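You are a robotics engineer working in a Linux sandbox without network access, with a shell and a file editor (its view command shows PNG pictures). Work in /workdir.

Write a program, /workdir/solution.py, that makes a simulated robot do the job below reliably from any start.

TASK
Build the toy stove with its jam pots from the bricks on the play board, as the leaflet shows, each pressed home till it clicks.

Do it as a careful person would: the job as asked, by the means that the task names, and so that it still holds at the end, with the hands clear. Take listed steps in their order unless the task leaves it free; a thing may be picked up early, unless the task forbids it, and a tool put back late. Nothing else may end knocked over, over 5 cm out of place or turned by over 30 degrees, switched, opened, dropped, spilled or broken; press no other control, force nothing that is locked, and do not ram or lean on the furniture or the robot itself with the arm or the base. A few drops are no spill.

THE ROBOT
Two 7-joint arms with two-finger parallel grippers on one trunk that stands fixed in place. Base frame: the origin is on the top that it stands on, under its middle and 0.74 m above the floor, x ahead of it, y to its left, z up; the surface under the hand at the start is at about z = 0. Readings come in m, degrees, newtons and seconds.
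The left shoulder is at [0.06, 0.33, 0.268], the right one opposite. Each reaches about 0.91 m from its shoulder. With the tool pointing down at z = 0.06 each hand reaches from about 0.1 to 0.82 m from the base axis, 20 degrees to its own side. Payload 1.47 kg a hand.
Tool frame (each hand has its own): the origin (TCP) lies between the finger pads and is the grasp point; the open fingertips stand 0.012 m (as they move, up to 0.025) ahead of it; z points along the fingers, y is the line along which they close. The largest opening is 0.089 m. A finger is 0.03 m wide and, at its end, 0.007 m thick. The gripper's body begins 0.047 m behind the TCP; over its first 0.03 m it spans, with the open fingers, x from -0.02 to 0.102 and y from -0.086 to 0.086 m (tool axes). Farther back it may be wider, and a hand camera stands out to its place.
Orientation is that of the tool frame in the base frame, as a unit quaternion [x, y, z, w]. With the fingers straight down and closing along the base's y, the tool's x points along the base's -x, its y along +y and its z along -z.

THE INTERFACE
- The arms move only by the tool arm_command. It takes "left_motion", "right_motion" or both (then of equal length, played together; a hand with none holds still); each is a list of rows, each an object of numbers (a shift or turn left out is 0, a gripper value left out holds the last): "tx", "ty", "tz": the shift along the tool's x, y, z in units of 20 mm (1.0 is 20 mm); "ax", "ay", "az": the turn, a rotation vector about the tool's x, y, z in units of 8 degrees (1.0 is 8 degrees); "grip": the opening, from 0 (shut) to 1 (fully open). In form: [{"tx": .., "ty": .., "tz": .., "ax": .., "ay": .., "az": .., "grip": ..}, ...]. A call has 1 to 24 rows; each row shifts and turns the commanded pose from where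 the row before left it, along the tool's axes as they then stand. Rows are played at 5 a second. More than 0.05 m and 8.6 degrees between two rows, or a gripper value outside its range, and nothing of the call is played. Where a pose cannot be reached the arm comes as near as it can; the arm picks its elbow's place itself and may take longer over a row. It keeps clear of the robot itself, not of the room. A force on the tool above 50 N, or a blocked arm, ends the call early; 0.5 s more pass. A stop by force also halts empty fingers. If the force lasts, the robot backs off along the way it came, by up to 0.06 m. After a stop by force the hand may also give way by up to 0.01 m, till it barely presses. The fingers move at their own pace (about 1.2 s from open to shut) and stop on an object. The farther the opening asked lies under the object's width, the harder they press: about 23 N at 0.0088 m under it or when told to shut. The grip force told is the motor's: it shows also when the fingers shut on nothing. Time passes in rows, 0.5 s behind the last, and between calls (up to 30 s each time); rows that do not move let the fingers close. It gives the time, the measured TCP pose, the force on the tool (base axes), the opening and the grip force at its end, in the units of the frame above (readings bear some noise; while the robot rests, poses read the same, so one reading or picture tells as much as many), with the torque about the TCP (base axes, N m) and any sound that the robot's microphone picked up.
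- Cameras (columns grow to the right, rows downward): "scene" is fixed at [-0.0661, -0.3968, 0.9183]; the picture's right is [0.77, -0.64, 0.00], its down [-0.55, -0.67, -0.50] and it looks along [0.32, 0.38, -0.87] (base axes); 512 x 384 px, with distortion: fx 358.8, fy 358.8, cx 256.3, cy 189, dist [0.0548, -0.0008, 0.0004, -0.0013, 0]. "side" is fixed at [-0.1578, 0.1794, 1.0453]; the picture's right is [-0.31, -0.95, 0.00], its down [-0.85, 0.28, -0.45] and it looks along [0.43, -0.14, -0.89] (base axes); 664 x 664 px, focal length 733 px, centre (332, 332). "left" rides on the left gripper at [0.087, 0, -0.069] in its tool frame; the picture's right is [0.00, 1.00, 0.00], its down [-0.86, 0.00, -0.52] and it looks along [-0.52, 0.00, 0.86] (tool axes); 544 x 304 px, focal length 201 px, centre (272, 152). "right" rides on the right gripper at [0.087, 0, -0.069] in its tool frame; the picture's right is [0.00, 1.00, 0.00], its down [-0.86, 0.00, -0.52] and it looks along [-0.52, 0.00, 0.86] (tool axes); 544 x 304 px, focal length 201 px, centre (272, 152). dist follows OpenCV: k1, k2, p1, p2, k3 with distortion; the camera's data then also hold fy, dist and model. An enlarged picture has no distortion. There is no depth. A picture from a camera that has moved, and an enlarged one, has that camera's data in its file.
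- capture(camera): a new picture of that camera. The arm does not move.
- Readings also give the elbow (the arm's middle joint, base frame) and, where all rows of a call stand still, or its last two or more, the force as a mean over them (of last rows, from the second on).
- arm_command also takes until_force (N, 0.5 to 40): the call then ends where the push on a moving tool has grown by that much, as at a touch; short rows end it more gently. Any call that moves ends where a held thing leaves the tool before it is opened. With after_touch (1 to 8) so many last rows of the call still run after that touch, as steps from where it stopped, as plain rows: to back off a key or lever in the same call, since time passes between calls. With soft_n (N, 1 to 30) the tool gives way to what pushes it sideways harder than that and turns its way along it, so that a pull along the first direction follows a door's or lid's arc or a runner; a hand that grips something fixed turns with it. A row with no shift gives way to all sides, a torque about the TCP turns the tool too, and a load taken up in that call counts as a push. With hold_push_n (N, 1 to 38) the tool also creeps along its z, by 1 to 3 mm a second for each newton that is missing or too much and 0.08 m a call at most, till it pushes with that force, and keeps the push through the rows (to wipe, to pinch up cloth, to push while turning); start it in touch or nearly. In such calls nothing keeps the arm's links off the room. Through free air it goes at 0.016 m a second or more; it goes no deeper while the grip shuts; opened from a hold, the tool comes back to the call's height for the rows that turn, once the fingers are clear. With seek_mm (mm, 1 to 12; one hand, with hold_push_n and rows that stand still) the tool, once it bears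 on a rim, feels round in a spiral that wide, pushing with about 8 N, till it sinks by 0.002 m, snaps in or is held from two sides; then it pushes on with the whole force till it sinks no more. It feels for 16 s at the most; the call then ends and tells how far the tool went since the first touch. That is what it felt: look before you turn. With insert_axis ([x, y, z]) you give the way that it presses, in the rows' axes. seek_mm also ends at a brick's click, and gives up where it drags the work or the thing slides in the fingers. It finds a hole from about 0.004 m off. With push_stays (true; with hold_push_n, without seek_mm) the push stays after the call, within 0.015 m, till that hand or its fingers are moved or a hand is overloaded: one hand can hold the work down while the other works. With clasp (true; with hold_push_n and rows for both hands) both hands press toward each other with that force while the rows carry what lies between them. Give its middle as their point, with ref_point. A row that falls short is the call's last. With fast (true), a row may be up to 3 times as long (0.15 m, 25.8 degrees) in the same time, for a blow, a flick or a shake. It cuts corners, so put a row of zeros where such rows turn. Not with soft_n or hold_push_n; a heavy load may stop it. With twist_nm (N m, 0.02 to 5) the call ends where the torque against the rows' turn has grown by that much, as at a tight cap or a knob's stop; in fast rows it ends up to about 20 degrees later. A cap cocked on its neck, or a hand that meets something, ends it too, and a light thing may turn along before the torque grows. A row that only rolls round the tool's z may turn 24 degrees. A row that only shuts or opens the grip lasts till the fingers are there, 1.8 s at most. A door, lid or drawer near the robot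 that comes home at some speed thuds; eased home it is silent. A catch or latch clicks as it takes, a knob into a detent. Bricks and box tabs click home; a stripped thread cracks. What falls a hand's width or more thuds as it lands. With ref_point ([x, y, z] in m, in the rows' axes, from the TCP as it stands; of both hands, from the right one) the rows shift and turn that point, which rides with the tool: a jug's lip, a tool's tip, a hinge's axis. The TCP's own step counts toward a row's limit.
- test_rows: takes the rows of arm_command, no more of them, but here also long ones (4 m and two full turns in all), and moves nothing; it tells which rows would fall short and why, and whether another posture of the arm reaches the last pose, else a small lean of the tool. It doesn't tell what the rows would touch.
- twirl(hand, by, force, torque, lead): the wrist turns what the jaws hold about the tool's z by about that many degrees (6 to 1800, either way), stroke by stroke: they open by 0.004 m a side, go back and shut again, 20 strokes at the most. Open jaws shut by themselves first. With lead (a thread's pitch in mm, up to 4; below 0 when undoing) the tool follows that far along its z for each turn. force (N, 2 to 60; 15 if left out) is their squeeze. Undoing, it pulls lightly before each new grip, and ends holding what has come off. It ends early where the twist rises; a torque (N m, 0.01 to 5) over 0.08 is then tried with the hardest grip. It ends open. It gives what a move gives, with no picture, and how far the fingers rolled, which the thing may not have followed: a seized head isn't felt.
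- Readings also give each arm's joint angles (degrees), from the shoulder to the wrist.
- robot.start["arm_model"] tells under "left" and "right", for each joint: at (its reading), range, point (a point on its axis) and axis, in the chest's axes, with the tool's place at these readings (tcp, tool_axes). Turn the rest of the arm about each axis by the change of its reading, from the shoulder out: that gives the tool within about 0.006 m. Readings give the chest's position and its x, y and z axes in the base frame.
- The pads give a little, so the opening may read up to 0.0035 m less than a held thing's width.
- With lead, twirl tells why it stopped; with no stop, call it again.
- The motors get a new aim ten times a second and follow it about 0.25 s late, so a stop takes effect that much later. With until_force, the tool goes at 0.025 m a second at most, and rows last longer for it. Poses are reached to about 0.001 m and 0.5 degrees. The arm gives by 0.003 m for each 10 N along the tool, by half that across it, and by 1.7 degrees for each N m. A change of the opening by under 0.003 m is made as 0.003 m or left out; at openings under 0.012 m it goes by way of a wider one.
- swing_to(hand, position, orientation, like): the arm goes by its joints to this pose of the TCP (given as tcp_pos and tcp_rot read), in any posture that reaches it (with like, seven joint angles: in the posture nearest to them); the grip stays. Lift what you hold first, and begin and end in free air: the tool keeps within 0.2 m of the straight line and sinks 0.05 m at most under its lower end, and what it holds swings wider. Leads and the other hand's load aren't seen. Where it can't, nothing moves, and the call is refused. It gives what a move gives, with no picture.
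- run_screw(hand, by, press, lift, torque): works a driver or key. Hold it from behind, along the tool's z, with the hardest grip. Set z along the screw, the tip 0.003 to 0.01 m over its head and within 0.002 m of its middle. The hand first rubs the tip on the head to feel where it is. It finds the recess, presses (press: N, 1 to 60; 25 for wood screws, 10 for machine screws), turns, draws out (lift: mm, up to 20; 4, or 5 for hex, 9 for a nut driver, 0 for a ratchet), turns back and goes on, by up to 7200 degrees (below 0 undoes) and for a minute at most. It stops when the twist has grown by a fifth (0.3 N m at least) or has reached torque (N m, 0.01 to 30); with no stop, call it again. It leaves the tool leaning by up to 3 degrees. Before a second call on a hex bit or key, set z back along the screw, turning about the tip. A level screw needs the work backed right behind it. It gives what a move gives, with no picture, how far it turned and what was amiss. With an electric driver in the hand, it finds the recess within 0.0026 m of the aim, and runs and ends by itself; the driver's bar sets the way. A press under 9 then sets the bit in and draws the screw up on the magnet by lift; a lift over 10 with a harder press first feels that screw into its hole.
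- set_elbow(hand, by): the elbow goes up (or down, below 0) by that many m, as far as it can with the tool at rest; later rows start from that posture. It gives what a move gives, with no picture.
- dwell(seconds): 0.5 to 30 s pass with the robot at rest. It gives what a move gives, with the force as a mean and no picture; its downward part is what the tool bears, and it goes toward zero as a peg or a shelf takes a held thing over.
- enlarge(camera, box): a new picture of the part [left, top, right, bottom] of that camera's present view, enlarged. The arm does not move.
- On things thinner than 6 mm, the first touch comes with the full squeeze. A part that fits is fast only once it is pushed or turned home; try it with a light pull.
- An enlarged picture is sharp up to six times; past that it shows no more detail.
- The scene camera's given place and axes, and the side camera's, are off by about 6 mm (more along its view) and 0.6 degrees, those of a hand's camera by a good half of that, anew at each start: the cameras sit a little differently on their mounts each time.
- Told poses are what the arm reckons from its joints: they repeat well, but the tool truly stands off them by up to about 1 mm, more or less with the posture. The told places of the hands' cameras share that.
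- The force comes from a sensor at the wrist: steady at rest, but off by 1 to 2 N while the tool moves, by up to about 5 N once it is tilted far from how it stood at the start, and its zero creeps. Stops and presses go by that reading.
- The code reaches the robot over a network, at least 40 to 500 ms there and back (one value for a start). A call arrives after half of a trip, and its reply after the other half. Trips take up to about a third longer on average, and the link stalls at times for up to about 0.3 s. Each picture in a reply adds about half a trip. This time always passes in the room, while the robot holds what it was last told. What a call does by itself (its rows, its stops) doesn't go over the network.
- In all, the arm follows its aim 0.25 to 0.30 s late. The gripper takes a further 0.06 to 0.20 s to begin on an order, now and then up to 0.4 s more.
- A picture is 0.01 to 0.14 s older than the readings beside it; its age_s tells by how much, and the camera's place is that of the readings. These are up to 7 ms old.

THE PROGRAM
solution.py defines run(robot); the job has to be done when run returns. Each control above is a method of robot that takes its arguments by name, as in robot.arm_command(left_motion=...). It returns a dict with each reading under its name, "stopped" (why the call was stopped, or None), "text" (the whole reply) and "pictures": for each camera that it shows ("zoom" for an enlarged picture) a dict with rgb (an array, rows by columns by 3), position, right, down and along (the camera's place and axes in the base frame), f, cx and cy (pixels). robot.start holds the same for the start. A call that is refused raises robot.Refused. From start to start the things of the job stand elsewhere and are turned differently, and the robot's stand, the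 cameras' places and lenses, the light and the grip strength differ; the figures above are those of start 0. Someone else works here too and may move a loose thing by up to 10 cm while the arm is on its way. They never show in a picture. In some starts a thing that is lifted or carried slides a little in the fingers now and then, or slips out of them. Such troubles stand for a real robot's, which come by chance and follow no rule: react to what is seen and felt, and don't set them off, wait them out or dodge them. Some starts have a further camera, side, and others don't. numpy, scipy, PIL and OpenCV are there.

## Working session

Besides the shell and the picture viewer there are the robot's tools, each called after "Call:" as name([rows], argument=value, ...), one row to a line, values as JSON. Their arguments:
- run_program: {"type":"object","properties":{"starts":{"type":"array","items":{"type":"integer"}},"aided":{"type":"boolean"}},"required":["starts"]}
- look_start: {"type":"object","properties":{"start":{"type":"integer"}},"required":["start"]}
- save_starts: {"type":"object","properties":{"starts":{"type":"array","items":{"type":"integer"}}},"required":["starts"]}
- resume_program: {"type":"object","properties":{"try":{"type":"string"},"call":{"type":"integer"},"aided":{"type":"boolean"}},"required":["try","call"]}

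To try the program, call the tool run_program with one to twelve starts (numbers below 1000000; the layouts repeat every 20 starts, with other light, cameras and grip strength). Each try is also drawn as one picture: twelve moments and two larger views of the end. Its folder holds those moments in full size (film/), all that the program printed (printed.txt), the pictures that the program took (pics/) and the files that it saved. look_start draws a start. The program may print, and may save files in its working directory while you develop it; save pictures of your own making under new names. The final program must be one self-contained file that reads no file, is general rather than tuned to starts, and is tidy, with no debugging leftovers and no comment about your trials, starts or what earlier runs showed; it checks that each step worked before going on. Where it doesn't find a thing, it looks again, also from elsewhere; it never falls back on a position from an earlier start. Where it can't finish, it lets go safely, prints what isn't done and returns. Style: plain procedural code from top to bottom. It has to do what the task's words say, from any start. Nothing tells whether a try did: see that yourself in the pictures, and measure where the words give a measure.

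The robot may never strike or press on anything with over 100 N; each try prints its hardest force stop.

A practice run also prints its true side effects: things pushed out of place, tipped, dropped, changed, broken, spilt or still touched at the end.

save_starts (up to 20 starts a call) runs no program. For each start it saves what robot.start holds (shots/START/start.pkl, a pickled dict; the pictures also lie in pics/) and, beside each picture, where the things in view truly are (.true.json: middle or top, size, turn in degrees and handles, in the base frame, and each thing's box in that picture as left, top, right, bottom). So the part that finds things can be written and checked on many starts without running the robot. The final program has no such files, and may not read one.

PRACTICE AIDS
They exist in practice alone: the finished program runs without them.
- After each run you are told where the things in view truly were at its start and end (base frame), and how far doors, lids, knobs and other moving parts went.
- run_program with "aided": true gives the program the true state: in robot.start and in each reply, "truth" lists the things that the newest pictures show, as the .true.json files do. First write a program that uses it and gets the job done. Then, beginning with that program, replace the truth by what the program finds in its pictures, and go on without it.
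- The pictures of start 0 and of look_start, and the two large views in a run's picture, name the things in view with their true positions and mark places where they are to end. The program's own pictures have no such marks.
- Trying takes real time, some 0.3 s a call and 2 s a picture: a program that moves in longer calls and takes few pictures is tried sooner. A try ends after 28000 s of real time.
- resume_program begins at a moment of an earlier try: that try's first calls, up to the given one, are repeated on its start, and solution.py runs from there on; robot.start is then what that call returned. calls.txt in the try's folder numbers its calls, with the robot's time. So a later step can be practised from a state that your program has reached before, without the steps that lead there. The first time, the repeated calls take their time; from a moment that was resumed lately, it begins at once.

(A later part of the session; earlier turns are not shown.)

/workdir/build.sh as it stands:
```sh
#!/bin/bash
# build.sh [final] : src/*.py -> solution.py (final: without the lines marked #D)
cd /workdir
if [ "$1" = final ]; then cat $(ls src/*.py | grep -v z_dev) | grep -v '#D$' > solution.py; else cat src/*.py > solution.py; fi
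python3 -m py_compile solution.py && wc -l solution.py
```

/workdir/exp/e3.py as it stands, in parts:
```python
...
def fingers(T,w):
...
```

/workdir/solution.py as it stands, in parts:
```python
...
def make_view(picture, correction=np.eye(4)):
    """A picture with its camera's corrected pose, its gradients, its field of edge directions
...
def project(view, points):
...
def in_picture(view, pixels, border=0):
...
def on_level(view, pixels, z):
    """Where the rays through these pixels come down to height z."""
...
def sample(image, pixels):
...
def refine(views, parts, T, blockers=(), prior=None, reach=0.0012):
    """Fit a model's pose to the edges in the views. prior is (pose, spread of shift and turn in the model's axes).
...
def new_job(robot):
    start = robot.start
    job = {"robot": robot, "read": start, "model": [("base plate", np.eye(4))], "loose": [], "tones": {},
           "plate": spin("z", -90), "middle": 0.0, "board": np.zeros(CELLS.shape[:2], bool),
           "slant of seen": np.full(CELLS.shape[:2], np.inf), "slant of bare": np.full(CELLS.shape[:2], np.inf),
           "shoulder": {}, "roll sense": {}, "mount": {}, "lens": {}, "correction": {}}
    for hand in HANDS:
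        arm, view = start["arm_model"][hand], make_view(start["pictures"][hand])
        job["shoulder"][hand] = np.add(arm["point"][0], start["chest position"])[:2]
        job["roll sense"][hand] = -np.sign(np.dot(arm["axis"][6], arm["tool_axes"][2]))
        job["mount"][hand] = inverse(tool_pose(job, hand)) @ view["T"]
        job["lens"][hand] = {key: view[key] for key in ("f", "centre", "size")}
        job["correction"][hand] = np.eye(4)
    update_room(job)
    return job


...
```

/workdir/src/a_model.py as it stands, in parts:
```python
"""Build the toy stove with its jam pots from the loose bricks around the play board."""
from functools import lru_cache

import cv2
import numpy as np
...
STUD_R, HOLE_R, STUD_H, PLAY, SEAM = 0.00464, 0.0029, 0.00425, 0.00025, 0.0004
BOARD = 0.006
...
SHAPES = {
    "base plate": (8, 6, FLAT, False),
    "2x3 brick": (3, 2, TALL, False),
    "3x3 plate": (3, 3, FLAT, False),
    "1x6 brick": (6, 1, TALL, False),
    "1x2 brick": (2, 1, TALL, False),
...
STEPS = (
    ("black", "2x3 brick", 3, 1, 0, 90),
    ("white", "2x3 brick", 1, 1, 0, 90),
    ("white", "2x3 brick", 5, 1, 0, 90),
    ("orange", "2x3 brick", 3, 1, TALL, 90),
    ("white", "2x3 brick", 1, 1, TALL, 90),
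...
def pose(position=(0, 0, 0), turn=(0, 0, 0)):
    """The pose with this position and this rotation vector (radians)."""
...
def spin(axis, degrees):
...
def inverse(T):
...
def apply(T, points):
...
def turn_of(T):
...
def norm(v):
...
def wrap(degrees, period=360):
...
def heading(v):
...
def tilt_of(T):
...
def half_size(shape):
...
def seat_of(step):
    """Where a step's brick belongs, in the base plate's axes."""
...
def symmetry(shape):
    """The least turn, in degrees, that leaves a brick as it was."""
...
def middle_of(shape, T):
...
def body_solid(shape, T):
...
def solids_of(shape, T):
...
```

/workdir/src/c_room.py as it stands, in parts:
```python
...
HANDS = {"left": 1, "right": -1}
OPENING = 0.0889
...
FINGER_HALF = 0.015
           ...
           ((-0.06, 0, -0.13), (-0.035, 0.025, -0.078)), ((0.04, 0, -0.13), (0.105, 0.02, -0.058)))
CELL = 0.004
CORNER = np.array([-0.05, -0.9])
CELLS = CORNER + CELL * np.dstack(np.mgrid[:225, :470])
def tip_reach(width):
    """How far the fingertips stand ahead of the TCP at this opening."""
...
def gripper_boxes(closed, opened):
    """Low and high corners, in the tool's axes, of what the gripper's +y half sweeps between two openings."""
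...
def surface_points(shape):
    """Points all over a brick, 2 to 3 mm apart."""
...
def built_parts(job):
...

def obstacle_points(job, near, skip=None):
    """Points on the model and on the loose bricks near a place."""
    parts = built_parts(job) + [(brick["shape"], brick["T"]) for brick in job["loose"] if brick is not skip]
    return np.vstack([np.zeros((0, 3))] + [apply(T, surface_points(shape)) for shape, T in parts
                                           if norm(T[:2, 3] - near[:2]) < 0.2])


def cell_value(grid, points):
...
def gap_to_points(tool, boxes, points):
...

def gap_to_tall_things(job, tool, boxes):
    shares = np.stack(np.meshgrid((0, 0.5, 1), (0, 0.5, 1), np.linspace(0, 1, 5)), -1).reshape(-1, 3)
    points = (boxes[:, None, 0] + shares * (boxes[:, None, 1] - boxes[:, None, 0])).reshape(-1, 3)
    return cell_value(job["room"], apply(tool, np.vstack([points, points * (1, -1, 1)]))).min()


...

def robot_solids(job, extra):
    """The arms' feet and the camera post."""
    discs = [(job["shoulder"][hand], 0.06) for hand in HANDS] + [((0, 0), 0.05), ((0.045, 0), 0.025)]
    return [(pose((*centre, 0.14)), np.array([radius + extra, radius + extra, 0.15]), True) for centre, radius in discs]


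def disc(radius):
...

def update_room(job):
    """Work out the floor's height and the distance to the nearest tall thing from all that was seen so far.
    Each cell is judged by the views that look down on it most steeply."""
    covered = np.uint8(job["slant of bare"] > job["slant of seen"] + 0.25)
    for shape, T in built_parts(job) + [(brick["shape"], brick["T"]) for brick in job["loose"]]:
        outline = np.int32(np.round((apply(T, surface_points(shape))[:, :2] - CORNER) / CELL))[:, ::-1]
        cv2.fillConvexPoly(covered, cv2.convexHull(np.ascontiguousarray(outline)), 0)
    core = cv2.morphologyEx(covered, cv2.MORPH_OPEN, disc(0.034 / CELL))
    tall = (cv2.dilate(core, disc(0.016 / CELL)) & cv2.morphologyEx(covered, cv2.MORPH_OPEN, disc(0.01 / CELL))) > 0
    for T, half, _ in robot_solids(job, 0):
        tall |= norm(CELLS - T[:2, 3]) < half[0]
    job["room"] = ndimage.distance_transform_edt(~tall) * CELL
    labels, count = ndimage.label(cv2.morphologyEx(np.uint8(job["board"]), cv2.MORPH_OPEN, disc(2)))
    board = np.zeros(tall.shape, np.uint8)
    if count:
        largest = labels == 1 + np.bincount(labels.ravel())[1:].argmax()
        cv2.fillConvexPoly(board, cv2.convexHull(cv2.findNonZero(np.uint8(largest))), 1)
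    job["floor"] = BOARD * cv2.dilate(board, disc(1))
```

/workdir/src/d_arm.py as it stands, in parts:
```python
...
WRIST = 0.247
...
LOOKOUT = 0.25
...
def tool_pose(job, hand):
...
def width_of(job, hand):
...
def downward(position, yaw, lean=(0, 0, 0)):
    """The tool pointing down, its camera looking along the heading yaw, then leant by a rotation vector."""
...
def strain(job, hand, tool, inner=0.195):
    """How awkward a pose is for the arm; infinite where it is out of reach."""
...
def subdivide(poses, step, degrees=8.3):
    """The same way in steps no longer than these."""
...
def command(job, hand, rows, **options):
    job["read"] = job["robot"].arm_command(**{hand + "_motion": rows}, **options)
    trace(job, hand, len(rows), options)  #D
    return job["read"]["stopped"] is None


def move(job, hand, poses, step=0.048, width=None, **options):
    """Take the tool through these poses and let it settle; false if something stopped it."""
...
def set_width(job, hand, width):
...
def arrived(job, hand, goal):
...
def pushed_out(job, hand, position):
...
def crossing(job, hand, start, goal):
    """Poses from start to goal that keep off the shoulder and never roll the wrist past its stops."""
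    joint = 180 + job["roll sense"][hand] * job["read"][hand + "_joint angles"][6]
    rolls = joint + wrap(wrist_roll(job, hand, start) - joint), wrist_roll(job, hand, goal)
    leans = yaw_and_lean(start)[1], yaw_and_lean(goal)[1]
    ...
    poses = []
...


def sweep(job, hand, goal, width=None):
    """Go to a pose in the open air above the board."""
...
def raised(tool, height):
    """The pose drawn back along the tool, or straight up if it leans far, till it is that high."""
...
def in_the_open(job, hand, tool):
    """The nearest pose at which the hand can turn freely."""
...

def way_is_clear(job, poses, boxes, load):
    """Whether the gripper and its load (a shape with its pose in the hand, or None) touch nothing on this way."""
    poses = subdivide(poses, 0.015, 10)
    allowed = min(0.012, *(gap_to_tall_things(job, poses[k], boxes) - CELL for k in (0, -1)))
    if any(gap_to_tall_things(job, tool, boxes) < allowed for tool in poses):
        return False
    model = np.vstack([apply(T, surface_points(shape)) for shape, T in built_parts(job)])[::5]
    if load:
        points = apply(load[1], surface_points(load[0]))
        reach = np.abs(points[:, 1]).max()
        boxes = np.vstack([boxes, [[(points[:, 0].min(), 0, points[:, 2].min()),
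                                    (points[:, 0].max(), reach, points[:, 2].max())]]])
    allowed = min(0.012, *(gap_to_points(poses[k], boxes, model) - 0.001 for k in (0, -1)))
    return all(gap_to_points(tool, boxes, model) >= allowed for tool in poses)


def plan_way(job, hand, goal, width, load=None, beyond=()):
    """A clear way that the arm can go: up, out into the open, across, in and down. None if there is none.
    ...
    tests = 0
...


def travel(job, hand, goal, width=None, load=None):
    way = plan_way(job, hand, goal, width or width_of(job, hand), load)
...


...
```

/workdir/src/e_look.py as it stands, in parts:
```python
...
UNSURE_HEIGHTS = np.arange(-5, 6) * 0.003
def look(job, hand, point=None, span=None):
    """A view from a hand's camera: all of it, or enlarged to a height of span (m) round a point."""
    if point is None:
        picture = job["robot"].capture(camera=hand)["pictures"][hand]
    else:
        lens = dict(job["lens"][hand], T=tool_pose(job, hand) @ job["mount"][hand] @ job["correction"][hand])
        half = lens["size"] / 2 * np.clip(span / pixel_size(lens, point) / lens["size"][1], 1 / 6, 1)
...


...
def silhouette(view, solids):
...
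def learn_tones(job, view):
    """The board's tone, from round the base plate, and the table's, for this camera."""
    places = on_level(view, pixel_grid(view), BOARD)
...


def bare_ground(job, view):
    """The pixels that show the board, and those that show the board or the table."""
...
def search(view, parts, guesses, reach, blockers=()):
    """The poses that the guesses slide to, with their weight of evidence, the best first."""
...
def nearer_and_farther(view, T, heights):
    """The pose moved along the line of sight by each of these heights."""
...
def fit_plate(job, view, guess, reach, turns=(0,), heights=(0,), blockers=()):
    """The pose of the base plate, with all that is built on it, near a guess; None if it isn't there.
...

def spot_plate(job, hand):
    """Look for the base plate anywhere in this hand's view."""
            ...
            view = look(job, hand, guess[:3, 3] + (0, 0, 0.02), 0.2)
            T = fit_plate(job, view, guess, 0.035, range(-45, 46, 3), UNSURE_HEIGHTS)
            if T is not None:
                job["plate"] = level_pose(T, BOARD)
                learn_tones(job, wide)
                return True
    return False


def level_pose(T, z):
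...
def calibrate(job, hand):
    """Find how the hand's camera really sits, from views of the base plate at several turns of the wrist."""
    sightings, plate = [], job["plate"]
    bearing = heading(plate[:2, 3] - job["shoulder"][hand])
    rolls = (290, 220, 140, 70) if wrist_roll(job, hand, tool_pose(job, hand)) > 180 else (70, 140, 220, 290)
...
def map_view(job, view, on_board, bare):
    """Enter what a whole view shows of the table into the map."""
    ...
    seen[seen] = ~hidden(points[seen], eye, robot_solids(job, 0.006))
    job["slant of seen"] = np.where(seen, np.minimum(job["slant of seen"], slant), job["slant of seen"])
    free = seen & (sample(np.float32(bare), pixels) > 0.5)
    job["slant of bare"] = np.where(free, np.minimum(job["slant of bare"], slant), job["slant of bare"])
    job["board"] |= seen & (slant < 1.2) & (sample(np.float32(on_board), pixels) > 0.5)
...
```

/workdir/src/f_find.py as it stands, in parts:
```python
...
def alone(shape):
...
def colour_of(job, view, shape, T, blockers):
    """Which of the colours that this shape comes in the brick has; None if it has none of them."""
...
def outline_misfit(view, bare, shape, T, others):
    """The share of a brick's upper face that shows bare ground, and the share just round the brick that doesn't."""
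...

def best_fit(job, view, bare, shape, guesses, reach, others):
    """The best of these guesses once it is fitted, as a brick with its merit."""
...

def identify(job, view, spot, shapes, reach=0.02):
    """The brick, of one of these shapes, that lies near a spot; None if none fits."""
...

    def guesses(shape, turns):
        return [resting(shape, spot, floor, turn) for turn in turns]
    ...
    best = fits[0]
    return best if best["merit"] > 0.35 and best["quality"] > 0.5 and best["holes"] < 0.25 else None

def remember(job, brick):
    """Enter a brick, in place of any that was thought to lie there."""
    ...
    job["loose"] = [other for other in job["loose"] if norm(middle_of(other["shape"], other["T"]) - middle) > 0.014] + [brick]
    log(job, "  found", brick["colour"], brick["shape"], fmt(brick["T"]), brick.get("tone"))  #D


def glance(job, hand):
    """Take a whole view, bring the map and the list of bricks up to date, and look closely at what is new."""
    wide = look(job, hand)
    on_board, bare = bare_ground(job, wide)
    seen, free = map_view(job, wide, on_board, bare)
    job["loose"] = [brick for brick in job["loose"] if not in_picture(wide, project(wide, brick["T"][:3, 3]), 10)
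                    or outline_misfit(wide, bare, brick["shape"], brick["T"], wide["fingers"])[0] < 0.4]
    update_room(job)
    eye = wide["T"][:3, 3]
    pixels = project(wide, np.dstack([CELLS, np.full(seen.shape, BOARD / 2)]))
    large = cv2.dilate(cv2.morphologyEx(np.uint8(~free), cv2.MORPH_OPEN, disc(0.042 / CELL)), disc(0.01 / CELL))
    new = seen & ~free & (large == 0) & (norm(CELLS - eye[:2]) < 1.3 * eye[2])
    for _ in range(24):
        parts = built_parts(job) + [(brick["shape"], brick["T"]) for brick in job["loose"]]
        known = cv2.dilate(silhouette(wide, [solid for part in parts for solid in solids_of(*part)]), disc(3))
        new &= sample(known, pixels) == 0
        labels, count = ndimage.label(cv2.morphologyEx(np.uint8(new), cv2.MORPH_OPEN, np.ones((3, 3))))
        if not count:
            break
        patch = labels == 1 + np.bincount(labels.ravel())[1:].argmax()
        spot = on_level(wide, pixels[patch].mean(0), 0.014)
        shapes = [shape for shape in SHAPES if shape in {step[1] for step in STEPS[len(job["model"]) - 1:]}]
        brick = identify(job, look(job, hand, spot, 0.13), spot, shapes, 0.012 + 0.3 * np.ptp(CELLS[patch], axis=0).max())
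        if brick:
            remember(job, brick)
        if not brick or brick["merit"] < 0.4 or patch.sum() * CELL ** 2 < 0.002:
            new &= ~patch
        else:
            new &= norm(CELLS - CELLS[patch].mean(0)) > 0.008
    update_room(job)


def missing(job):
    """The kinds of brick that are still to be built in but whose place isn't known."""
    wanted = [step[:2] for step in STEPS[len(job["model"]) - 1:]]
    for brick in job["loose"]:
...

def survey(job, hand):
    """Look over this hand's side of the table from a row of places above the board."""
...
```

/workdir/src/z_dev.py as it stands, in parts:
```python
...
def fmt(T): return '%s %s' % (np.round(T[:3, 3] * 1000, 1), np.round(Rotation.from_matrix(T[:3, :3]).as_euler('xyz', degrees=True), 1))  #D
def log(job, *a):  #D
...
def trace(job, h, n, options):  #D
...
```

```bash
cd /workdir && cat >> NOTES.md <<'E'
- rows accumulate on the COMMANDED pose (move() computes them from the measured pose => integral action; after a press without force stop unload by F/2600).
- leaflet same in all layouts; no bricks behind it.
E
cat > src/g_plan.py <<'E'


# ---------------------------------------------------------------- choosing how to hold a brick
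# A hold is a shape, its pose H in the tool's axes and its width between the fingers.

GIVE = 0.003
MARGIN = 0.004
WIDEST = 0.075


def cheapest(options, surcharge):
    """The option of least cost, from (cost, option) pairs and a further cost that is slow to work out."""
    least, best = np.inf, None
    for cost, option in sorted(options, key=lambda pair: pair[0]):
        if cost >= least:
            break
        cost += surcharge(option)
        if cost < least:
            least, best = cost, option
    return best and dict(best, cost=least)


def shortfall(gap, least, ample):
    """A cost that grows as a gap shrinks below what is ample."""
    return np.inf if gap < least else 3 * max((ample - gap) / (ample - least), 0) ** 2


def closing_frames(shape, up, step):
    """Axes, within the brick's, whose z is the side that lies up and whose y is a line to close along."""
    is_round = SHAPES[shape][3]
    if np.abs(up).argmax() == 2:
        frame, step = spin("x", 0 if up[2] > 0 else 180), step if is_round else 90
    else:
        frame, step = spin("z", heading(up) if is_round else 90 * round(heading(up) / 90)) @ spin("y", 90), 90
    return [frame @ spin("z", yaw) for yaw in range(0, 360, step)]


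def holds_on(shape, frames, pitches, offsets):
    """Holds that bite well enough, each with its cost. The tool is pitched about the closing line and offset
    across it, and the fingertips end a little above the brick's underside or above studs there."""
    for frame in frames:
        points = apply(inverse(frame), surface_points(shape))
        low, high = points.min(0), points.max(0)
        middle, width = (low + high) / 2, high[1] - low[1]
        faces = points[points[:, 1] < low[1] + 0.0002], points[points[:, 1] > high[1] - 0.0002]
        lifts = [lift + max(high[2] - low[2] - 0.032, 0) for lift in (0.0013, 0.0045, 0.008, 0.0105)]
        for pitch, offset, lift in product(pitches if width < WIDEST else (), offsets, lifts):
            height = low[2] + lift + FINGER_HALF * abs(np.sin(np.radians(pitch)))
            tips = pose((middle[0] + offset, middle[1], height)) @ spin("y", 180 + pitch)
            x, _, z = zip(*[apply(inverse(tips), face).T for face in faces])
            bite = min(np.minimum(-z[k], FINGER_HALF - np.abs(x[k])).max() for k in (0, 1))
            if bite > 0.003:
                H = inverse(frame @ tips @ pose((0, 0, -tip_reach(width - GIVE))))
                cost = 0.02 / min(bite, 0.011) + abs(pitch) / 12 + 50 * abs(offset) + 0.002 / (lift + 0.003)
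                yield cost, {"shape": shape, "H": H, "width": width}


def boxes_round(hold):
    return gripper_boxes(hold["width"] - GIVE, hold["width"] + 2 * MARGIN)


def seat_obstacles(job, step, skip=()):
    """Points that the gripper could meet at a step's seat, in the seat's axes."""
    seat = job["plate"] @ seat_of(step)
    points = apply(inverse(seat), obstacle_points(job, seat[:3, 3], skip))
    under = (np.abs(points[:, :2]) < half_size(step[1])[:2]).all(1) & (points[:, 2] < STUD_H + 0.0005)
    return points[(points[:, 2] > 0.0005) & ~under]


def seat_holds(job, step, skip):
    """The holds with which a step's brick can be pressed home, each with its cost."""
    shape, points = step[1], seat_obstacles(job, step, skip)
    if (np.abs(points - (0, 0, SHAPES[shape][2] / 2)) < half_size(shape) - 0.001).all(1).any():
        return []
    holds = holds_on(shape, closing_frames(shape, (0, 0, 1), 15), (0, -10, 10), np.arange(-3, 4) * 0.0025)
    holds = [(cost + shortfall(gap_to_points(inverse(hold["H"]), boxes_round(hold), points), 0.0018, 0.004), hold)
             for cost, hold in holds]
    least = min(cost for cost, _ in holds)
    return [(cost, hold) for cost, hold in holds if cost < min(least + 3, 100)]


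def effort(job, hand, tool, inner=0.195):
    """What it costs this hand to work at a pose, with the other one parked."""
    wrist = tool[:3, 3] - WRIST * tool[:3, 2]
    apart = min(norm(point[:2] - job["parking"][other_hand(hand)][:2, 3]) for point in (tool[:3, 3], wrist))
    return strain(job, hand, tool, inner) + shortfall(apart, 0.17, 0.3) + 0.1 * (hand != job["busy"])


def crowding(job, hand, tool, hold, obstacles):
    """What it costs to open or shut the fingers round a brick at a pose."""
    for tried_hand, tried in job["tried"]:
        if tried_hand == hand and norm(tried[:3, 3] - tool[:3, 3]) < 0.02 and norm(turn_of(inverse(tried) @ tool)) < 0.3:
            return np.inf
    boxes = boxes_round(hold)
    if gap_to_floor(job, tool, hold["width"] - GIVE) < 0.0006 or lowest_of(tool, boxes[1:]) < BOARD + 0.004:
        return np.inf
    cost = shortfall(gap_to_tall_things(job, tool, boxes), 0.003, 0.025)
    return cost if cost == np.inf else cost + shortfall(gap_to_points(tool, boxes, obstacles), 0.0015, 0.008)


def best_pick(job, options, further=lambda plan: 0):
    obstacles = {}

    def surcharge(plan):
        brick = plan["brick"]
        if id(brick) not in obstacles:
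            obstacles[id(brick)] = obstacle_points(job, brick["T"][:3, 3], [brick])
        cost = crowding(job, plan["hand"], plan["tool"], plan["hold"], obstacles[id(brick)])
        return cost if cost == np.inf else cost + further(plan)

    return cheapest(options, surcharge)


def direct_plan(job, step, bricks, holds):
    """The best way to take one of these bricks so that the same hand can press it home; None if there is none."""
    options, seat = [], job["plate"] @ seat_of(step)
    for (cost, hold), hand in product(holds, HANDS):
        placing = inverse(hold["H"])
        cost += effort(job, hand, seat @ placing, 0.212) + np.where(hand in job["unfit"], np.inf, 0)
        for brick, turn in product(bricks if cost < np.inf else (), range(0, 360, symmetry(step[1]))):
            if tilt_of(brick["T"]) < 30:
                tool = brick["T"] @ spin("z", turn) @ placing
                plan = {"hand": hand, "brick": brick, "tool": tool, "placing": placing,
                        "hold": dict(hold, H=inverse(tool) @ brick["T"])}
                options.append((cost + effort(job, hand, tool), plan))
    return best_pick(job, options)


def turns_needed(shape, up):
    """How many quarter turns, each with a new grip, set a brick upright that lies with this side up."""
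    if abs(up[2]) > 0.7:
        return 0 if up[2] > 0 else 2
    return 1 if 2 * np.abs(np.cross(up, (0, 0, 1))) @ half_size(shape) < WIDEST else 2


def ways_to_rest(hold):
    """The tool's poses, each with its cost, that stand a held brick on a floor at the origin."""
    shape, H = hold["shape"], hold["H"]
    across = np.cross(H[1, :3], (0, 0, 1))
    sides = [across / (norm(across) + 1e-9)] if SHAPES[shape][3] else list(np.eye(3)[:2])
    for side, sign in product(sides + [np.array([0, 0, 1])], (1, -1)):
        up = sign * H[:3, :3] @ side
        if up[2] < -0.48 and abs(up[1]) < 0.3:
            tool = downward((0, 0, 0), 0)
            axis = np.cross(tool[:3, :3] @ up, (0, 0, 1))
            tool = pose(turn=axis * np.arccos(min(-up[2], 1)) / (norm(axis) + 1e-12)) @ tool
            middle = middle_of(shape, tool @ H)
            tool = pose((-middle[0], -middle[1], -apply(tool @ H, surface_points(shape))[:, 2].min())) @ tool
            boxes = boxes_round(hold)
            drop = max(0.001 - lowest_of(tool, boxes[:1]), 0.0105 - lowest_of(tool, boxes[1:]), 0)
            if drop < 0.0045:
                yield 20 * turns_needed(shape, sign * side) + 600 * drop, pose((0, 0, drop)) @ tool


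def relay_plan(job, bricks):
    """The best way to take one of these bricks only to set it down, upright or nearer to that, in the open."""
    options = []
    for brick in bricks:
        shape, up = brick["shape"], brick["T"][2, :3]
        frames = closing_frames(shape, up, 30)
        reach = max(half_size(shape).max(), 0.016)
        pitches = (0, -12, 12, -24, 24, -35, 35, -45, 45, -55, 55)
        for (cost, hold), hand in product(holds_on(shape, frames, pitches, np.linspace(-reach, reach, 9)), HANDS):
            tool = brick["T"] @ inverse(hold["H"])
            options.append((cost + effort(job, hand, tool),
                            {"hand": hand, "brick": brick, "tool": tool, "placing": None, "hold": hold}))
    least = 20 * max(min(turns_needed(brick["shape"], brick["T"][2, :3]) for brick in bricks) - 1, 0)
    return best_pick(job, options, lambda plan: min([np.inf] + [cost for cost, _ in ways_to_rest(plan["hold"])]) - least)


def free_spots(job, shape):
    """Places on even, bare ground with room for a brick and the fingers, the nearest to the model first."""
    taken = footprints(job) | (job["room"] < 0.05) | (job["slant of bare"] > 1.5)
    taken |= cv2.morphologyEx(np.uint8(job["floor"] > 0), cv2.MORPH_GRADIENT, disc(1)) > 0
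    clear = ndimage.distance_transform_edt(~taken) * CELL > norm(half_size(shape)[:2]) + 0.02
    spots = CELLS[::8, ::8][clear[::8, ::8]]
    return spots[np.argsort(norm(spots - job["plate"][:2, 3] - (0.1, 0)))][:60]


def resting_plan(job, hand, hold, step, holds):
    """Where to set a held brick down: upright if may be, and if it is the step's, where it can be taken for that."""
    options = []
    for (cost, tool), spot, yaw in product(ways_to_rest(hold), free_spots(job, hold["shape"]), range(0, 360, 30)):
        tool = pose((*spot, cell_value(job["floor"], spot))) @ spin("z", yaw) @ tool
        cost += effort(job, hand, tool, 0.212) + 4 * norm(spot - job["plate"][:2, 3] - (0.1, 0))
        options.append((cost, {"tool": tool}))
    checked = {}

    def surcharge(option):
        tool = option["tool"]
        brick = {"shape": hold["shape"], "T": tool @ hold["H"]}
        cost = crowding(job, hand, tool, hold, obstacle_points(job, tool[:3, 3]))
        if cost < np.inf and holds and tilt_of(brick["T"]) < 30:
            place = tuple(np.round(brick["T"][:2, 3], 2))
            if place not in checked:
                checked[place] = direct_plan(job, step, [brick], sorted(holds, key=lambda pair: pair[0])[:24]) is not None
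            cost += 0 if checked[place] else 10
        return cost

    return cheapest(options, surcharge)
E
cat > src/h_hand.py <<'E'


# ---------------------------------------------------------------- taking bricks and pressing them home

STIFFNESS = 2600
HOVER = 0.008


def above(T, height):
    return pose((0, 0, height)) @ T


def holding(job, hand, hold):
    return -0.006 < width_of(job, hand) - hold["width"] < 0.003


def feel_to(job, hand, poses):
    """Move gently; false if the tool meets something on the way."""
    return move(job, hand, poses, until_force=6)


def back_out(job, hand, distance=0.05):
    move(job, hand, [tool_pose(job, hand) @ pose((0, 0, -distance))])


def forget(job, brick):
    job["loose"] = [other for other in job["loose"] if other is not brick]


def pick_up(job, plan):
    """Go over a brick, look at it once more, take it and lift it."""
    hand, brick, hold = plan["hand"], plan["brick"], plan["hold"]
    take_turn(job, hand)
    hover = plan["tool"] @ pose((0, 0, -0.06))
    if not travel(job, hand, hover, hold["width"] + 2 * MARGIN, beyond=[plan["tool"]]):
        job["tried"].append((hand, plan["tool"]))
        return False
    seen = look_again(job, hand, brick)
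    if seen is None:
        return False
    change = inverse(brick["T"]) @ seen["T"]
    log(job, "  again", fmt(change))  #D
    if (seen["colour"], seen["shape"]) != (brick["colour"], brick["shape"]) \
            or norm(change[:3, 3]) > 0.004 or norm(turn_of(change)) > np.radians(8):
        return False
    tool = seen["T"] @ inverse(hold["H"])
    move(job, hand, [tool @ pose((0, 0, -0.04))])
    feel_to(job, hand, [tool])
    if norm(tool_pose(job, hand)[:3, 3] - tool[:3, 3]) < 0.002:
        hold["H"] = inverse(tool_pose(job, hand)) @ seen["T"]
        set_width(job, hand, 0)
        if holding(job, hand, hold):
            forget(job, seen)
            job["last seen"], job["held"][hand] = seen["T"][:3, 3], dict(hold, colour=seen["colour"])
            move(job, hand, [raised(tool_pose(job, hand), tool[2, 3] + 0.03)])
            return True
        set_width(job, hand, hold["width"] + 2 * MARGIN)
    job["tried"].append((hand, tool))
    back_out(job, hand)
    return False


def held_solids(job, hand):
    hold = job["held"][hand]
    return solids_of(hold["shape"], tool_pose(job, hand) @ hold["H"])


def measure_hold(job, hand, view=None):
    """Find how the brick sits between the fingers, where it may have slid or turned."""
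    hold, tool = job["held"][hand], tool_pose(job, hand)
    shape, parts = hold["shape"], alone(hold["shape"])
    view = view or look(job, hand, middle_of(shape, tool @ hold["H"]), 0.03 + 2 * half_size(shape).max())
    pads = pose((0, 0, tip_reach(hold["width"]) - 0.005))

    def fit(guesses, reach):
        T = search(view, parts, [tool @ H for H in guesses], reach, view["fingers"])[0][1]
        return refine([view], parts, T, view["fingers"], (T, (0.002, 0.002, 0.002, 0.05, 0.05, 0.1)))

    T, quality = fit([hold["H"]], 0.002)
    if quality < 0.6 or norm((inverse(tool) @ T)[:3, 3] - hold["H"][:3, 3]) > 0.0015:
        yaws = (-12, 0, 12) if shape.startswith("round") else (0,)
        slid = [pose((0, 0, down)) @ pads @ spin("y", pitch) @ inverse(pads) @ hold["H"] @ spin("z", yaw)
                for down in (-0.004, 0, 0.004, 0.008) for pitch in range(-30, 31, 6) for yaw in yaws]
        T, quality = max((T, quality), fit(slid, 0.012), key=lambda result: result[1])
    log(job, "  hold", fmt(inverse(hold["H"]) @ inverse(tool) @ T), "q %.2f" % quality, "H", fmt(inverse(tool) @ T))  #D
    if quality > 0.45:
        hold["H"] = inverse(tool) @ T
    return quality > 0.45


def seating_pose(seat, hold, placing):
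    """The tool's pose, turned about as planned, that has the held brick on its seat."""
    turn = heading((placing @ hold["H"])[:3, 0])
    if symmetry(hold["shape"]) >= 90:
        turn -= wrap(turn, symmetry(hold["shape"]))
    return seat @ spin("z", turn) @ inverse(hold["H"])


def away_from_neighbours(job, step):
    """The direction, in the seat's axes, that leads off the bricks which stand close beside it."""
    points, half = seat_obstacles(job, step), half_size(step[1])[:2]
    points = points[(points[:, 2] > STUD_H + 0.001) & (np.abs(points[:, :2]) < half + 0.002).all(1), :2]
    way = -(np.sign(points) * (np.abs(points) > half)).sum(0)
    way = np.sign(way) * (np.abs(way) > 0.5 * np.abs(way).max())
    return np.array([*way, 0])


def push_down(job, hand, travel_limit, force):
    """Push straight down till the force is reached, then take it off; true if a brick clicked."""
    clicks, rest = job["clicks"], job["read"][hand + "_contact_force"][2]
    move(job, hand, [above(tool_pose(job, hand), -travel_limit - force / STIFFNESS)], 0.0013, until_force=force)
    load = job["read"][hand + "_contact_force"][2] - rest
    if load > 4:
        move(job, hand, [above(tool_pose(job, hand), (load - 1) / STIFFNESS)])
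    return job["clicks"] > clicks


def reach_seat(job, hand, step, placing):
    """Carry the brick to a place over its seat, from where the model is seen as it stands now."""
    hold = job["held"][hand]
    top = max(apply(seat, surface_points(shape))[:, 2].max() for shape, seat in job["model"])
    height = max(top + 0.02 - seat_of(step)[2, 3], 0.035)
    for _ in range(3):
        before = job["plate"]
        goal = seating_pose(before @ seat_of(step), hold, placing)
        if strain(job, hand, goal) == np.inf or not travel(job, hand, above(goal, height), load=hold, beyond=[goal]):
            return False
        if not (holding(job, hand, hold) and measure_hold(job, hand) and find_plate(job, hand, held_solids(job, hand))):
            return False
        if norm(job["plate"][:3, 3] - before[:3, 3]) < 0.012:
            return True
    return False


def press_on(job, hand, step, placing):
    """Lower the held brick onto its studs and press. True once it is on them, whether or not it has clicked."""
    hold, seat, away = job["held"][hand], seat_of(step), away_from_neighbours(job, step)
    obstacles, force = seat_obstacles(job, step), 20
    for attempt in range(3):
        tool = seating_pose(np.eye(4), hold, placing)
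        if gap_to_points(tool, boxes_round(hold), obstacles) < 0.0008 or tool[2, 2] > -0.9:
            return False
        goal = job["plate"] @ seat @ pose(0.002 * away + (0, 0, HOVER)) @ tool
        if attempt == 0:
            move(job, hand, [above(goal, max(tool_pose(job, hand)[2, 3] - goal[2, 3] - 0.004, 0))])
        if not feel_to(job, hand, [goal]) or not holding(job, hand, hold):
            return False
        view = look(job, hand, (job["plate"] @ seat)[:3, 3], 0.11)
        seen = measure_hold(job, hand, view) and fit_plate(job, view, job["plate"], 0.005, blockers=held_solids(job, hand))
        if seen is None or seen is False:
            return False
        job["plate"] = level_pose(seen, BOARD)
        goal = seating_pose(seen @ seat @ pose(0.0003 * away), hold, placing)
        log(job, "  hover", fmt(inverse(goal @ hold["H"]) @ tool_pose(job, hand) @ hold["H"]))  #D
        if norm((inverse(goal) @ tool_pose(job, hand))[:2, 3]) > 0.005:
            continue
        move(job, hand, [above(goal, 0.0052)])
        log(job, "  before", fmt(inverse(goal @ hold["H"]) @ tool_pose(job, hand) @ hold["H"]))  #D
        clicked = push_down(job, hand, 0.007, force)
        log(job, "  after", clicked, fmt(inverse(goal @ hold["H"]) @ tool_pose(job, hand) @ hold["H"]))  #D
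        if clicked or tool_pose(job, hand)[2, 3] - goal[2, 3] < 0.003:
            job["clicked"] = clicked
            return True
        move(job, hand, [above(goal, HOVER + 0.004)])
    return False


def let_go(job, hand):
    set_width(job, hand, job["held"].pop(hand)["width"] + 2 * MARGIN)


def stands_proud(job, hand, step):
    """By how much a step's brick stands above its seat; None if it isn't there."""
    shape, seat = step[1], seat_of(step)
    view = look(job, hand, middle_of(shape, job["plate"] @ seat), 0.12)
    plate = fit_plate(job, view, job["plate"], 0.006, blockers=solids_of(shape, job["plate"] @ seat))
    if plate is None:
        return None
    job["plate"] = level_pose(plate, BOARD)
    blockers = view["fingers"] + [body_solid(part, plate @ P) for part, P in job["model"]]
    T = search(view, alone(shape), [above(plate @ seat, lift) for lift in (0, 0.002)], 0.001, blockers)[0][1]
    T, quality = refine([view], alone(shape), T, blockers, (plate @ seat, (0.00005, 0.00005, 0.004, 0.03, 0.03, 0.01)))
    log(job, "  proud", fmt(inverse(plate @ seat) @ T), "q %.2f" % quality)  #D
    foot = half_size(shape) * [(1, 1, 0), (1, -1, 0), (-1, 1, 0), (-1, -1, 0)]
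    return apply(inverse(plate @ seat) @ T, foot)[:, 2].max() if quality > 0.5 else None


def press_with_tips(job, hand, step, placing, force):
    """Press a brick that sits on its studs with the shut fingertips."""
    set_width(job, hand, 0)
    tool = job["plate"] @ seat_of(step) @ placing
    top = (job["plate"] @ seat_of(step))[2, 3] + SHAPES[step[1]][2] + STUD_H
    tool = above(tool, top - lowest_of(tool, gripper_boxes(0, 0)[:1]))
    feel_to(job, hand, [above(tool, 0.006)])
    clicked = push_down(job, hand, 0.007, force)
    move(job, hand, [above(tool, 0.035)], width=0.04)
    return clicked


def fit_on(job, hand, step, placing):
    """Build the held brick in, and see that it is home."""
    if not (reach_seat(job, hand, step, placing) and press_on(job, hand, step, placing)):
        return False
    let_go(job, hand)
    job["last seen"] = job["plate"][:3, 3]
    move(job, hand, [above(tool_pose(job, hand), 0.05)])
    clicked = job["clicked"]
    for force in (30, 38, None):
        proud = stands_proud(job, hand, step)
        if proud is None or (proud < 0.0012 and (clicked or force is None)):
            return proud is not None
        if force:
            clicked |= press_with_tips(job, hand, step, placing, force)
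    return False


def put_down(job, hand, step=None, holds=()):
    """Set the held brick down on a free spot."""
    hold = job["held"][hand]
    move(job, hand, [raised(tool_pose(job, hand), 0.13)])
    for _ in range(6):
        if not holding(job, hand, hold):
            return
        measure_hold(job, hand)
        plan = resting_plan(job, hand, hold, step, holds if step and step[:2] == (hold["colour"], hold["shape"]) else ())
        if plan is None:
            return
        job["tried"].append((hand, plan["tool"]))
        if travel(job, hand, above(plan["tool"], 0.025), load=hold, beyond=[plan["tool"]]) and holding(job, hand, hold):
            before = hold["H"]
            measure_hold(job, hand)
            feel_to(job, hand, [plan["tool"] @ before @ inverse(hold["H"])])
            T = tool_pose(job, hand) @ hold["H"]
            let_go(job, hand)
            back_out(job, hand, 0.06)
            job["tried"].pop()
            brick = {"colour": hold["colour"], "shape": hold["shape"], "T": T}
            remember(job, brick)
            look_again(job, hand, brick)
            return
E
cat > src/y_run.py <<'E'


# ---------------------------------------------------------------- the job


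def new_job(robot):
    start = robot.start
    job = {"robot": robot, "read": start, "model": [("base plate", np.eye(4))], "loose": [], "tones": {}, "held": {},
           "plate": spin("z", -90), "centre": np.array([0.28, 0.0]), "board": np.zeros(CELLS.shape[:2], bool),
           "slant of seen": np.full(CELLS.shape[:2], np.inf), "slant of bare": np.full(CELLS.shape[:2], np.inf),
           "shoulder": {}, "roll sense": {}, "mount": {}, "lens": {}, "correction": {}, "parking": {},
           "clicks": 0, "busy": None, "tried": [], "unfit": [], "last seen": None}
    for hand in HANDS:
        arm, view = start["arm_model"][hand], make_view(start["pictures"][hand])
        job["shoulder"][hand] = np.add(arm["point"][0], start["chest position"])[:2]
        job["roll sense"][hand] = -np.sign(np.dot(arm["axis"][6], arm["tool_axes"][2]))
        job["mount"][hand] = inverse(tool_pose(job, hand)) @ view["T"]
        job["lens"][hand] = {key: view[key] for key in ("f", "centre", "size")}
        job["correction"][hand] = np.eye(4)
    update_room(job)
    return job


def get_ready(job):
    """With each hand in turn: find the base plate, calibrate the camera on it, and look over that side."""
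    for hand in HANDS:
        for shift, yaw in ((0.03, 90), (-0.08, 0), (0.15, 90), (0.03, 0), (-0.2, 90)):
            sweep(job, other_hand(hand), parking_pose(job, other_hand(hand)))
            place = np.array([0.29, job["centre"][1] + HANDS[hand] * shift, LOOKOUT])
            sweep(job, hand, downward(pushed_out(job, hand, place), yaw * HANDS[hand]), OPENING)
            if spot_plate(job, hand):
                job["centre"] = job["plate"][:2, 3]
                sweep(job, other_hand(hand), parking_pose(job, other_hand(hand)))
                if calibrate(job, hand):
                    break
        else:
            return False
        for tool in outlooks(job, hand)[:3]:
            if sweep(job, hand, tool):
                glance(job, hand)
        job["busy"] = hand
    job["parking"] = {hand: parking_pose(job, hand) for hand in HANDS}
    return True


def in_the_way(job, step, bricks):
    """The other loose bricks that lie close to these or to the step's seat."""
    places = [brick["T"][:2, 3] for brick in bricks] + [(job["plate"] @ seat_of(step))[:2, 3]]
    return [brick for brick in job["loose"] if (brick["colour"], brick["shape"]) != step[:2]
            and norm(places - brick["T"][:2, 3]).min() < 0.08]


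def build_step(job, step):
    job["tried"], job["unfit"] = [], []
    for _ in range(14):
        bricks = [brick for brick in job["loose"] if (brick["colour"], brick["shape"]) == step[:2]]
        if not bricks:
            if not hunt(job, lambda: step[:2] in [(brick["colour"], brick["shape"]) for brick in job["loose"]]):
                return False
            continue
        holds = seat_holds(job, step, bricks)
        plan = direct_plan(job, step, bricks, holds) or (relay_plan(job, bricks) if holds else None)
        if plan is None and in_the_way(job, step, bricks):
            plan = relay_plan(job, in_the_way(job, step, bricks))
        if plan is None:
            log(job, "no plan")  #D
            job["tried"], job["unfit"], job["last seen"] = [], [], bricks[0]["T"][:3, 3]
            forget(job, bricks[0])
            continue
        hand = plan["hand"]
        log(job, "plan", hand, "direct" if plan["placing"] is not None else "RELAY", plan["brick"]["colour"], "cost %.2f" % plan["cost"], "tool", fmt(plan["tool"]), "H", fmt(plan["hold"]["H"]))  #D
        if not pick_up(job, plan):
            continue
        if plan["placing"] is not None and fit_on(job, hand, step, plan["placing"]):
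            return True
        if hand in job["held"]:
            put_down(job, hand, step, holds)
        if hand in job["held"]:
            if holding(job, hand, job["held"][hand]):
                return False
            log(job, "LOST")  #D
            job["last seen"] = tool_pose(job, hand)[:3, 3]
            del job["held"][hand]
            move(job, hand, [raised(tool_pose(job, hand), 0.15)])
    return False


def run(robot):
    job = new_job(robot)
    if get_ready(job):
        hunt(job, lambda: not missing(job))
        log(job, "MISSING", missing(job), len(job["loose"]))  #D
        pickle.dump({k: v for k, v in job.items() if k != "robot"}, open("job.pkl", "wb"))  #D
        for step in STEPS[:DEV_STEPS]:
            log(job, "STEP", len(job["model"]), step)  #D
            if not build_step(job, step):
                break
            job["model"].append((step[1], seat_of(step)))
    for hand in HANDS:
        park(job, hand)
    for colour, shape, *_ in STEPS[len(job["model"]) - 1:DEV_STEPS]:
        print("Not built in:", colour, shape)
E
python3 - <<'E'
s=open('/workdir/src/a_model.py').read()
s=s.replace("from functools import lru_cache\n","from functools import lru_cache\nfrom itertools import product\n")
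open('/workdir/src/a_model.py','w').write(s)

s=open('/workdir/src/c_room.py').read()
s=s.replace('''def obstacle_points(job, near, skip=None):
    """Points on the model and on the loose bricks near a place."""
    parts = built_parts(job) + [(brick["shape"], brick["T"]) for brick in job["loose"] if brick is not skip]
    return np.vstack([np.zeros((0, 3))] + [apply(T, surface_points(shape)) for shape, T in parts
                                           if norm(T[:2, 3] - near[:2]) < 0.2])
''','''def all_parts(job, skip=()):
    return built_parts(job) + [(brick["shape"], brick["T"]) for brick in job["loose"]
                               if not any(brick is other for other in skip)]


def obstacle_points(job, near, skip=()):
    """Points on the model and on the loose bricks near a place."""
    return np.vstack([np.zeros((0, 3))] + [apply(T, surface_points(shape)) for shape, T in all_parts(job, skip)
                                           if norm(T[:2, 3] - near[:2]) < 0.2])
''')
old=s[s.index('def gap_to_tall_things'):s.index('def robot_solids')]
s=s.replace(old,'''def points_on(tool, boxes, layers):
    shares = np.stack(np.meshgrid((0, 0.5, 1), (0, 0.5, 1), np.linspace(0, 1, layers)), -1).reshape(-1, 3)
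    points = (boxes[:, None, 0] + shares * (boxes[:, None, 1] - boxes[:, None, 0])).reshape(-1, 3)
    return apply(tool, np.vstack([points, points * (1, -1, 1)]))


def lowest_of(tool, boxes):
    return points_on(tool, boxes, 2)[:, 2].min()


def gap_to_tall_things(job, tool, boxes):
    """What stands behind the board is the leaflet, which leans back."""
    points = points_on(tool, boxes, 5)
    points[:, 0] -= LEAFLET_LEAN * points[:, 2] * (points[:, 0] > job["centre"][0] + 0.15)
    return cell_value(job["room"], points).min()


def gap_to_floor(job, tool, boxes):
    points = points_on(tool, boxes[:1], 2)
    return (points[:, 2] - cell_value(job["floor"], points)).min()


''')
s=s.replace('CELL = 0.004\n','LEAFLET_LEAN = 0.3\nCELL = 0.004\n')
s=s.replace('''    covered = np.uint8(job["slant of bare"] > job["slant of seen"] + 0.25)
    for shape, T in built_parts(job) + [(brick["shape"], brick["T"]) for brick in job["loose"]]:
        outline = np.int32(np.round((apply(T, surface_points(shape))[:, :2] - CORNER) / CELL))[:, ::-1]
        cv2.fillConvexPoly(covered, cv2.convexHull(np.ascontiguousarray(outline)), 0)
''','''    covered = np.uint8((job["slant of bare"] > job["slant of seen"] + 0.25) & ~footprints(job) & ~job["board"])
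''')
s=s.replace('''def update_room(job):''','''def footprints(job):
    """The cells under the model and under the loose bricks."""
    mask = np.zeros(CELLS.shape[:2], np.uint8)
    for shape, T in all_parts(job):
        outline = np.int32(np.round((apply(T, surface_points(shape))[:, :2] - CORNER) / CELL))[:, ::-1]
        cv2.fillConvexPoly(mask, cv2.convexHull(np.ascontiguousarray(outline)), 1)
    return mask > 0


def update_room(job):''')
# the board's outline is worked out first, and nothing on it counts as tall
old=s[s.index('    covered = np.uint8('):]
s=s.replace(old,'''    labels, count = ndimage.label(cv2.morphologyEx(np.uint8(job["board"]), cv2.MORPH_OPEN, disc(2)))
    board = np.zeros(labels.shape, np.uint8)
    if count:
        largest = labels == 1 + np.bincount(labels.ravel())[1:].argmax()
        cv2.fillConvexPoly(board, cv2.convexHull(cv2.findNonZero(np.uint8(largest))), 1)
    job["floor"] = BOARD * cv2.dilate(board, disc(1))
    covered = np.uint8((job["slant of bare"] > job["slant of seen"] + 0.25) & ~footprints(job) & (board == 0))
    core = cv2.morphologyEx(covered, cv2.MORPH_OPEN, disc(0.034 / CELL))
    tall = (cv2.dilate(core, disc(0.016 / CELL)) & cv2.morphologyEx(covered, cv2.MORPH_OPEN, disc(0.01 / CELL))) > 0
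    for T, half, _ in robot_solids(job, 0):
        tall |= norm(CELLS - T[:2, 3]) < half[0]
    job["room"] = ndimage.distance_transform_edt(~tall) * CELL
''')
open('/workdir/src/c_room.py','w').write(s)

s=open('/workdir/src/g_plan.py').read()
s=s.replace('gap_to_floor(job, tool, hold["width"] - GIVE)','gap_to_floor(job, tool, boxes)')
open('/workdir/src/g_plan.py','w').write(s)

s=open('/workdir/src/d_arm.py').read()
s=s.replace('''    trace(job, hand, len(rows), options)  #D
''','''    job["clicks"] += any(line.startswith("heard") and "click" in line for line in job["read"]["text"].splitlines())
    trace(job, hand, len(rows), options)  #D
''')
old=s[s.index('def way_is_clear'):s.index('def plan_way')]
s=s.replace(old,'''def way_is_clear(job, poses, boxes, load):
    """Whether the gripper and its load (a hold, or None) touch nothing on this way."""
    poses = subdivide(poses, 0.015, 10)
    allowed = min(0.012, *(gap_to_tall_things(job, poses[k], boxes) - CELL for k in (0, -1)))
    if any(gap_to_tall_things(job, tool, boxes) < allowed for tool in poses):
        return False
    bricks = np.vstack([apply(T, surface_points(shape)) for shape, T in all_parts(job)])[::5]
    if load:
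        points = apply(load["H"], surface_points(load["shape"]))
        reach = np.abs(points[:, 1]).max()
        boxes = np.vstack([boxes, [[(points[:, 0].min(), 0, points[:, 2].min()),
                                    (points[:, 0].max(), reach, points[:, 2].max())]]])
    allowed = min(0.012, *(gap_to_points(poses[k], boxes, bricks) - 0.001 for k in (0, -1)))
    return all(gap_to_points(tool, boxes, bricks) >= allowed for tool in poses)


''')
old=s[s.index('def travel'):]
s=s.replace(old,'''def travel(job, hand, goal, width=None, load=None, beyond=()):
    way = plan_way(job, hand, goal, width or width_of(job, hand), load, beyond)
    if way is None: log(job, "  no way to", fmt(goal))  #D
    return way is not None and move(job, hand, way, width=width) and arrived(job, hand, goal)


def other_hand(hand):
    return "left" if hand == "right" else "right"


def parking_pose(job, hand):
    position = pushed_out(job, hand, np.array([0.3, job["centre"][1] + HANDS[hand] * 0.34, LOOKOUT]))
    position = in_the_open(job, hand, pose(position))[:3, 3]
    return downward(position, heading(position[:2] - job["shoulder"][hand]) + 180)


def park(job, hand):
    goal = job["parking"].get(hand)
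    if goal is not None and norm(goal[:3, 3] - tool_pose(job, hand)[:3, 3]) > 0.04:
        travel(job, hand, goal)


def take_turn(job, hand):
    """Get the other hand out of this one's way."""
    park(job, other_hand(hand))
    job["busy"] = hand
''')
open('/workdir/src/d_arm.py','w').write(s)

s=open('/workdir/src/e_look.py').read()
s=s.replace('def spot_plate(job, hand):','def spot_plate(job, hand, blockers=()):')
s=s.replace('T = fit_plate(job, view, guess, 0.035, range(-45, 46, 3), UNSURE_HEIGHTS)','T = fit_plate(job, view, guess, 0.035, range(-45, 46, 3), UNSURE_HEIGHTS, blockers)')
s=s.replace('''                learn_tones(job, wide)
                return True
    return False
''','''                if hand not in job["tones"]:
                    learn_tones(job, wide)
                return True
    return False


def find_plate(job, hand, blockers=()):
    """Bring the base plate's pose up to date: it is loose, and may have been moved."""
    T = fit_plate(job, look(job, hand, job["plate"][:3, 3] + (0, 0, 0.02), 0.16), job["plate"], 0.012, blockers=blockers)
    if T is not None:
        job["plate"] = level_pose(T, BOARD)
    return T is not None or spot_plate(job, hand, blockers)
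''')
open('/workdir/src/e_look.py','w').write(s)

s=open('/workdir/src/f_find.py').read()
old=s[s.index('def best_fit'):s.index('def identify')]
s=s.replace(old,'''def grounded(view, shape, T):
    """The pose moved along the line of sight onto the table or the board, if it is about there."""
    if tilt_of(T) < 2.5:
        middle = middle_of(shape, T)
        T = pose(middle) @ level_pose(pose() @ spin("z", heading(T[:3, 0])), -SHAPES[shape][2] / 2)
    lowest = apply(T, surface_points(shape))[:, 2].min()
    change = (BOARD if lowest > BOARD / 2 else 0) - lowest
    return nearer_and_farther(view, T, [change])[0] if abs(change) <= BOARD / 2 else T


def best_fit(job, view, bare, shape, guesses, reach, others):
    """The best of these guesses once it is fitted, as a brick with its merit."""
    blockers, parts = view["fingers"], alone(shape)
    T = search(view, parts, guesses, reach, blockers)[0][1]
    for _ in range(2):
        T, quality = refine([view], parts, T, blockers, (T, (0.004, 0.004, 0.002, 0.15, 0.15, 0.15)), 0.0016)
    holes, spill = outline_misfit(view, bare, shape, T, others + blockers)
    colour = colour_of(job, view, shape, T, blockers)
    sunk = max(-0.003 - apply(T, surface_points(shape))[:, 2].min(), 0)
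    return {"colour": colour, "shape": shape, "T": grounded(view, shape, T), "quality": quality, "holes": holes,
            "tone": job.get("tone log"), "raw": T,  #D
            "merit": quality - holes - 0.6 * spill - 50 * sunk - (colour is None)}


def solids_round(job, spot):
    """The model, and the loose bricks but the one at this spot."""
    here = [brick for brick in job["loose"] if norm(middle_of(brick["shape"], brick["T"])[:2] - spot[:2]) < 0.02]
    return [body_solid(shape, T) for shape, T in all_parts(job, here)]


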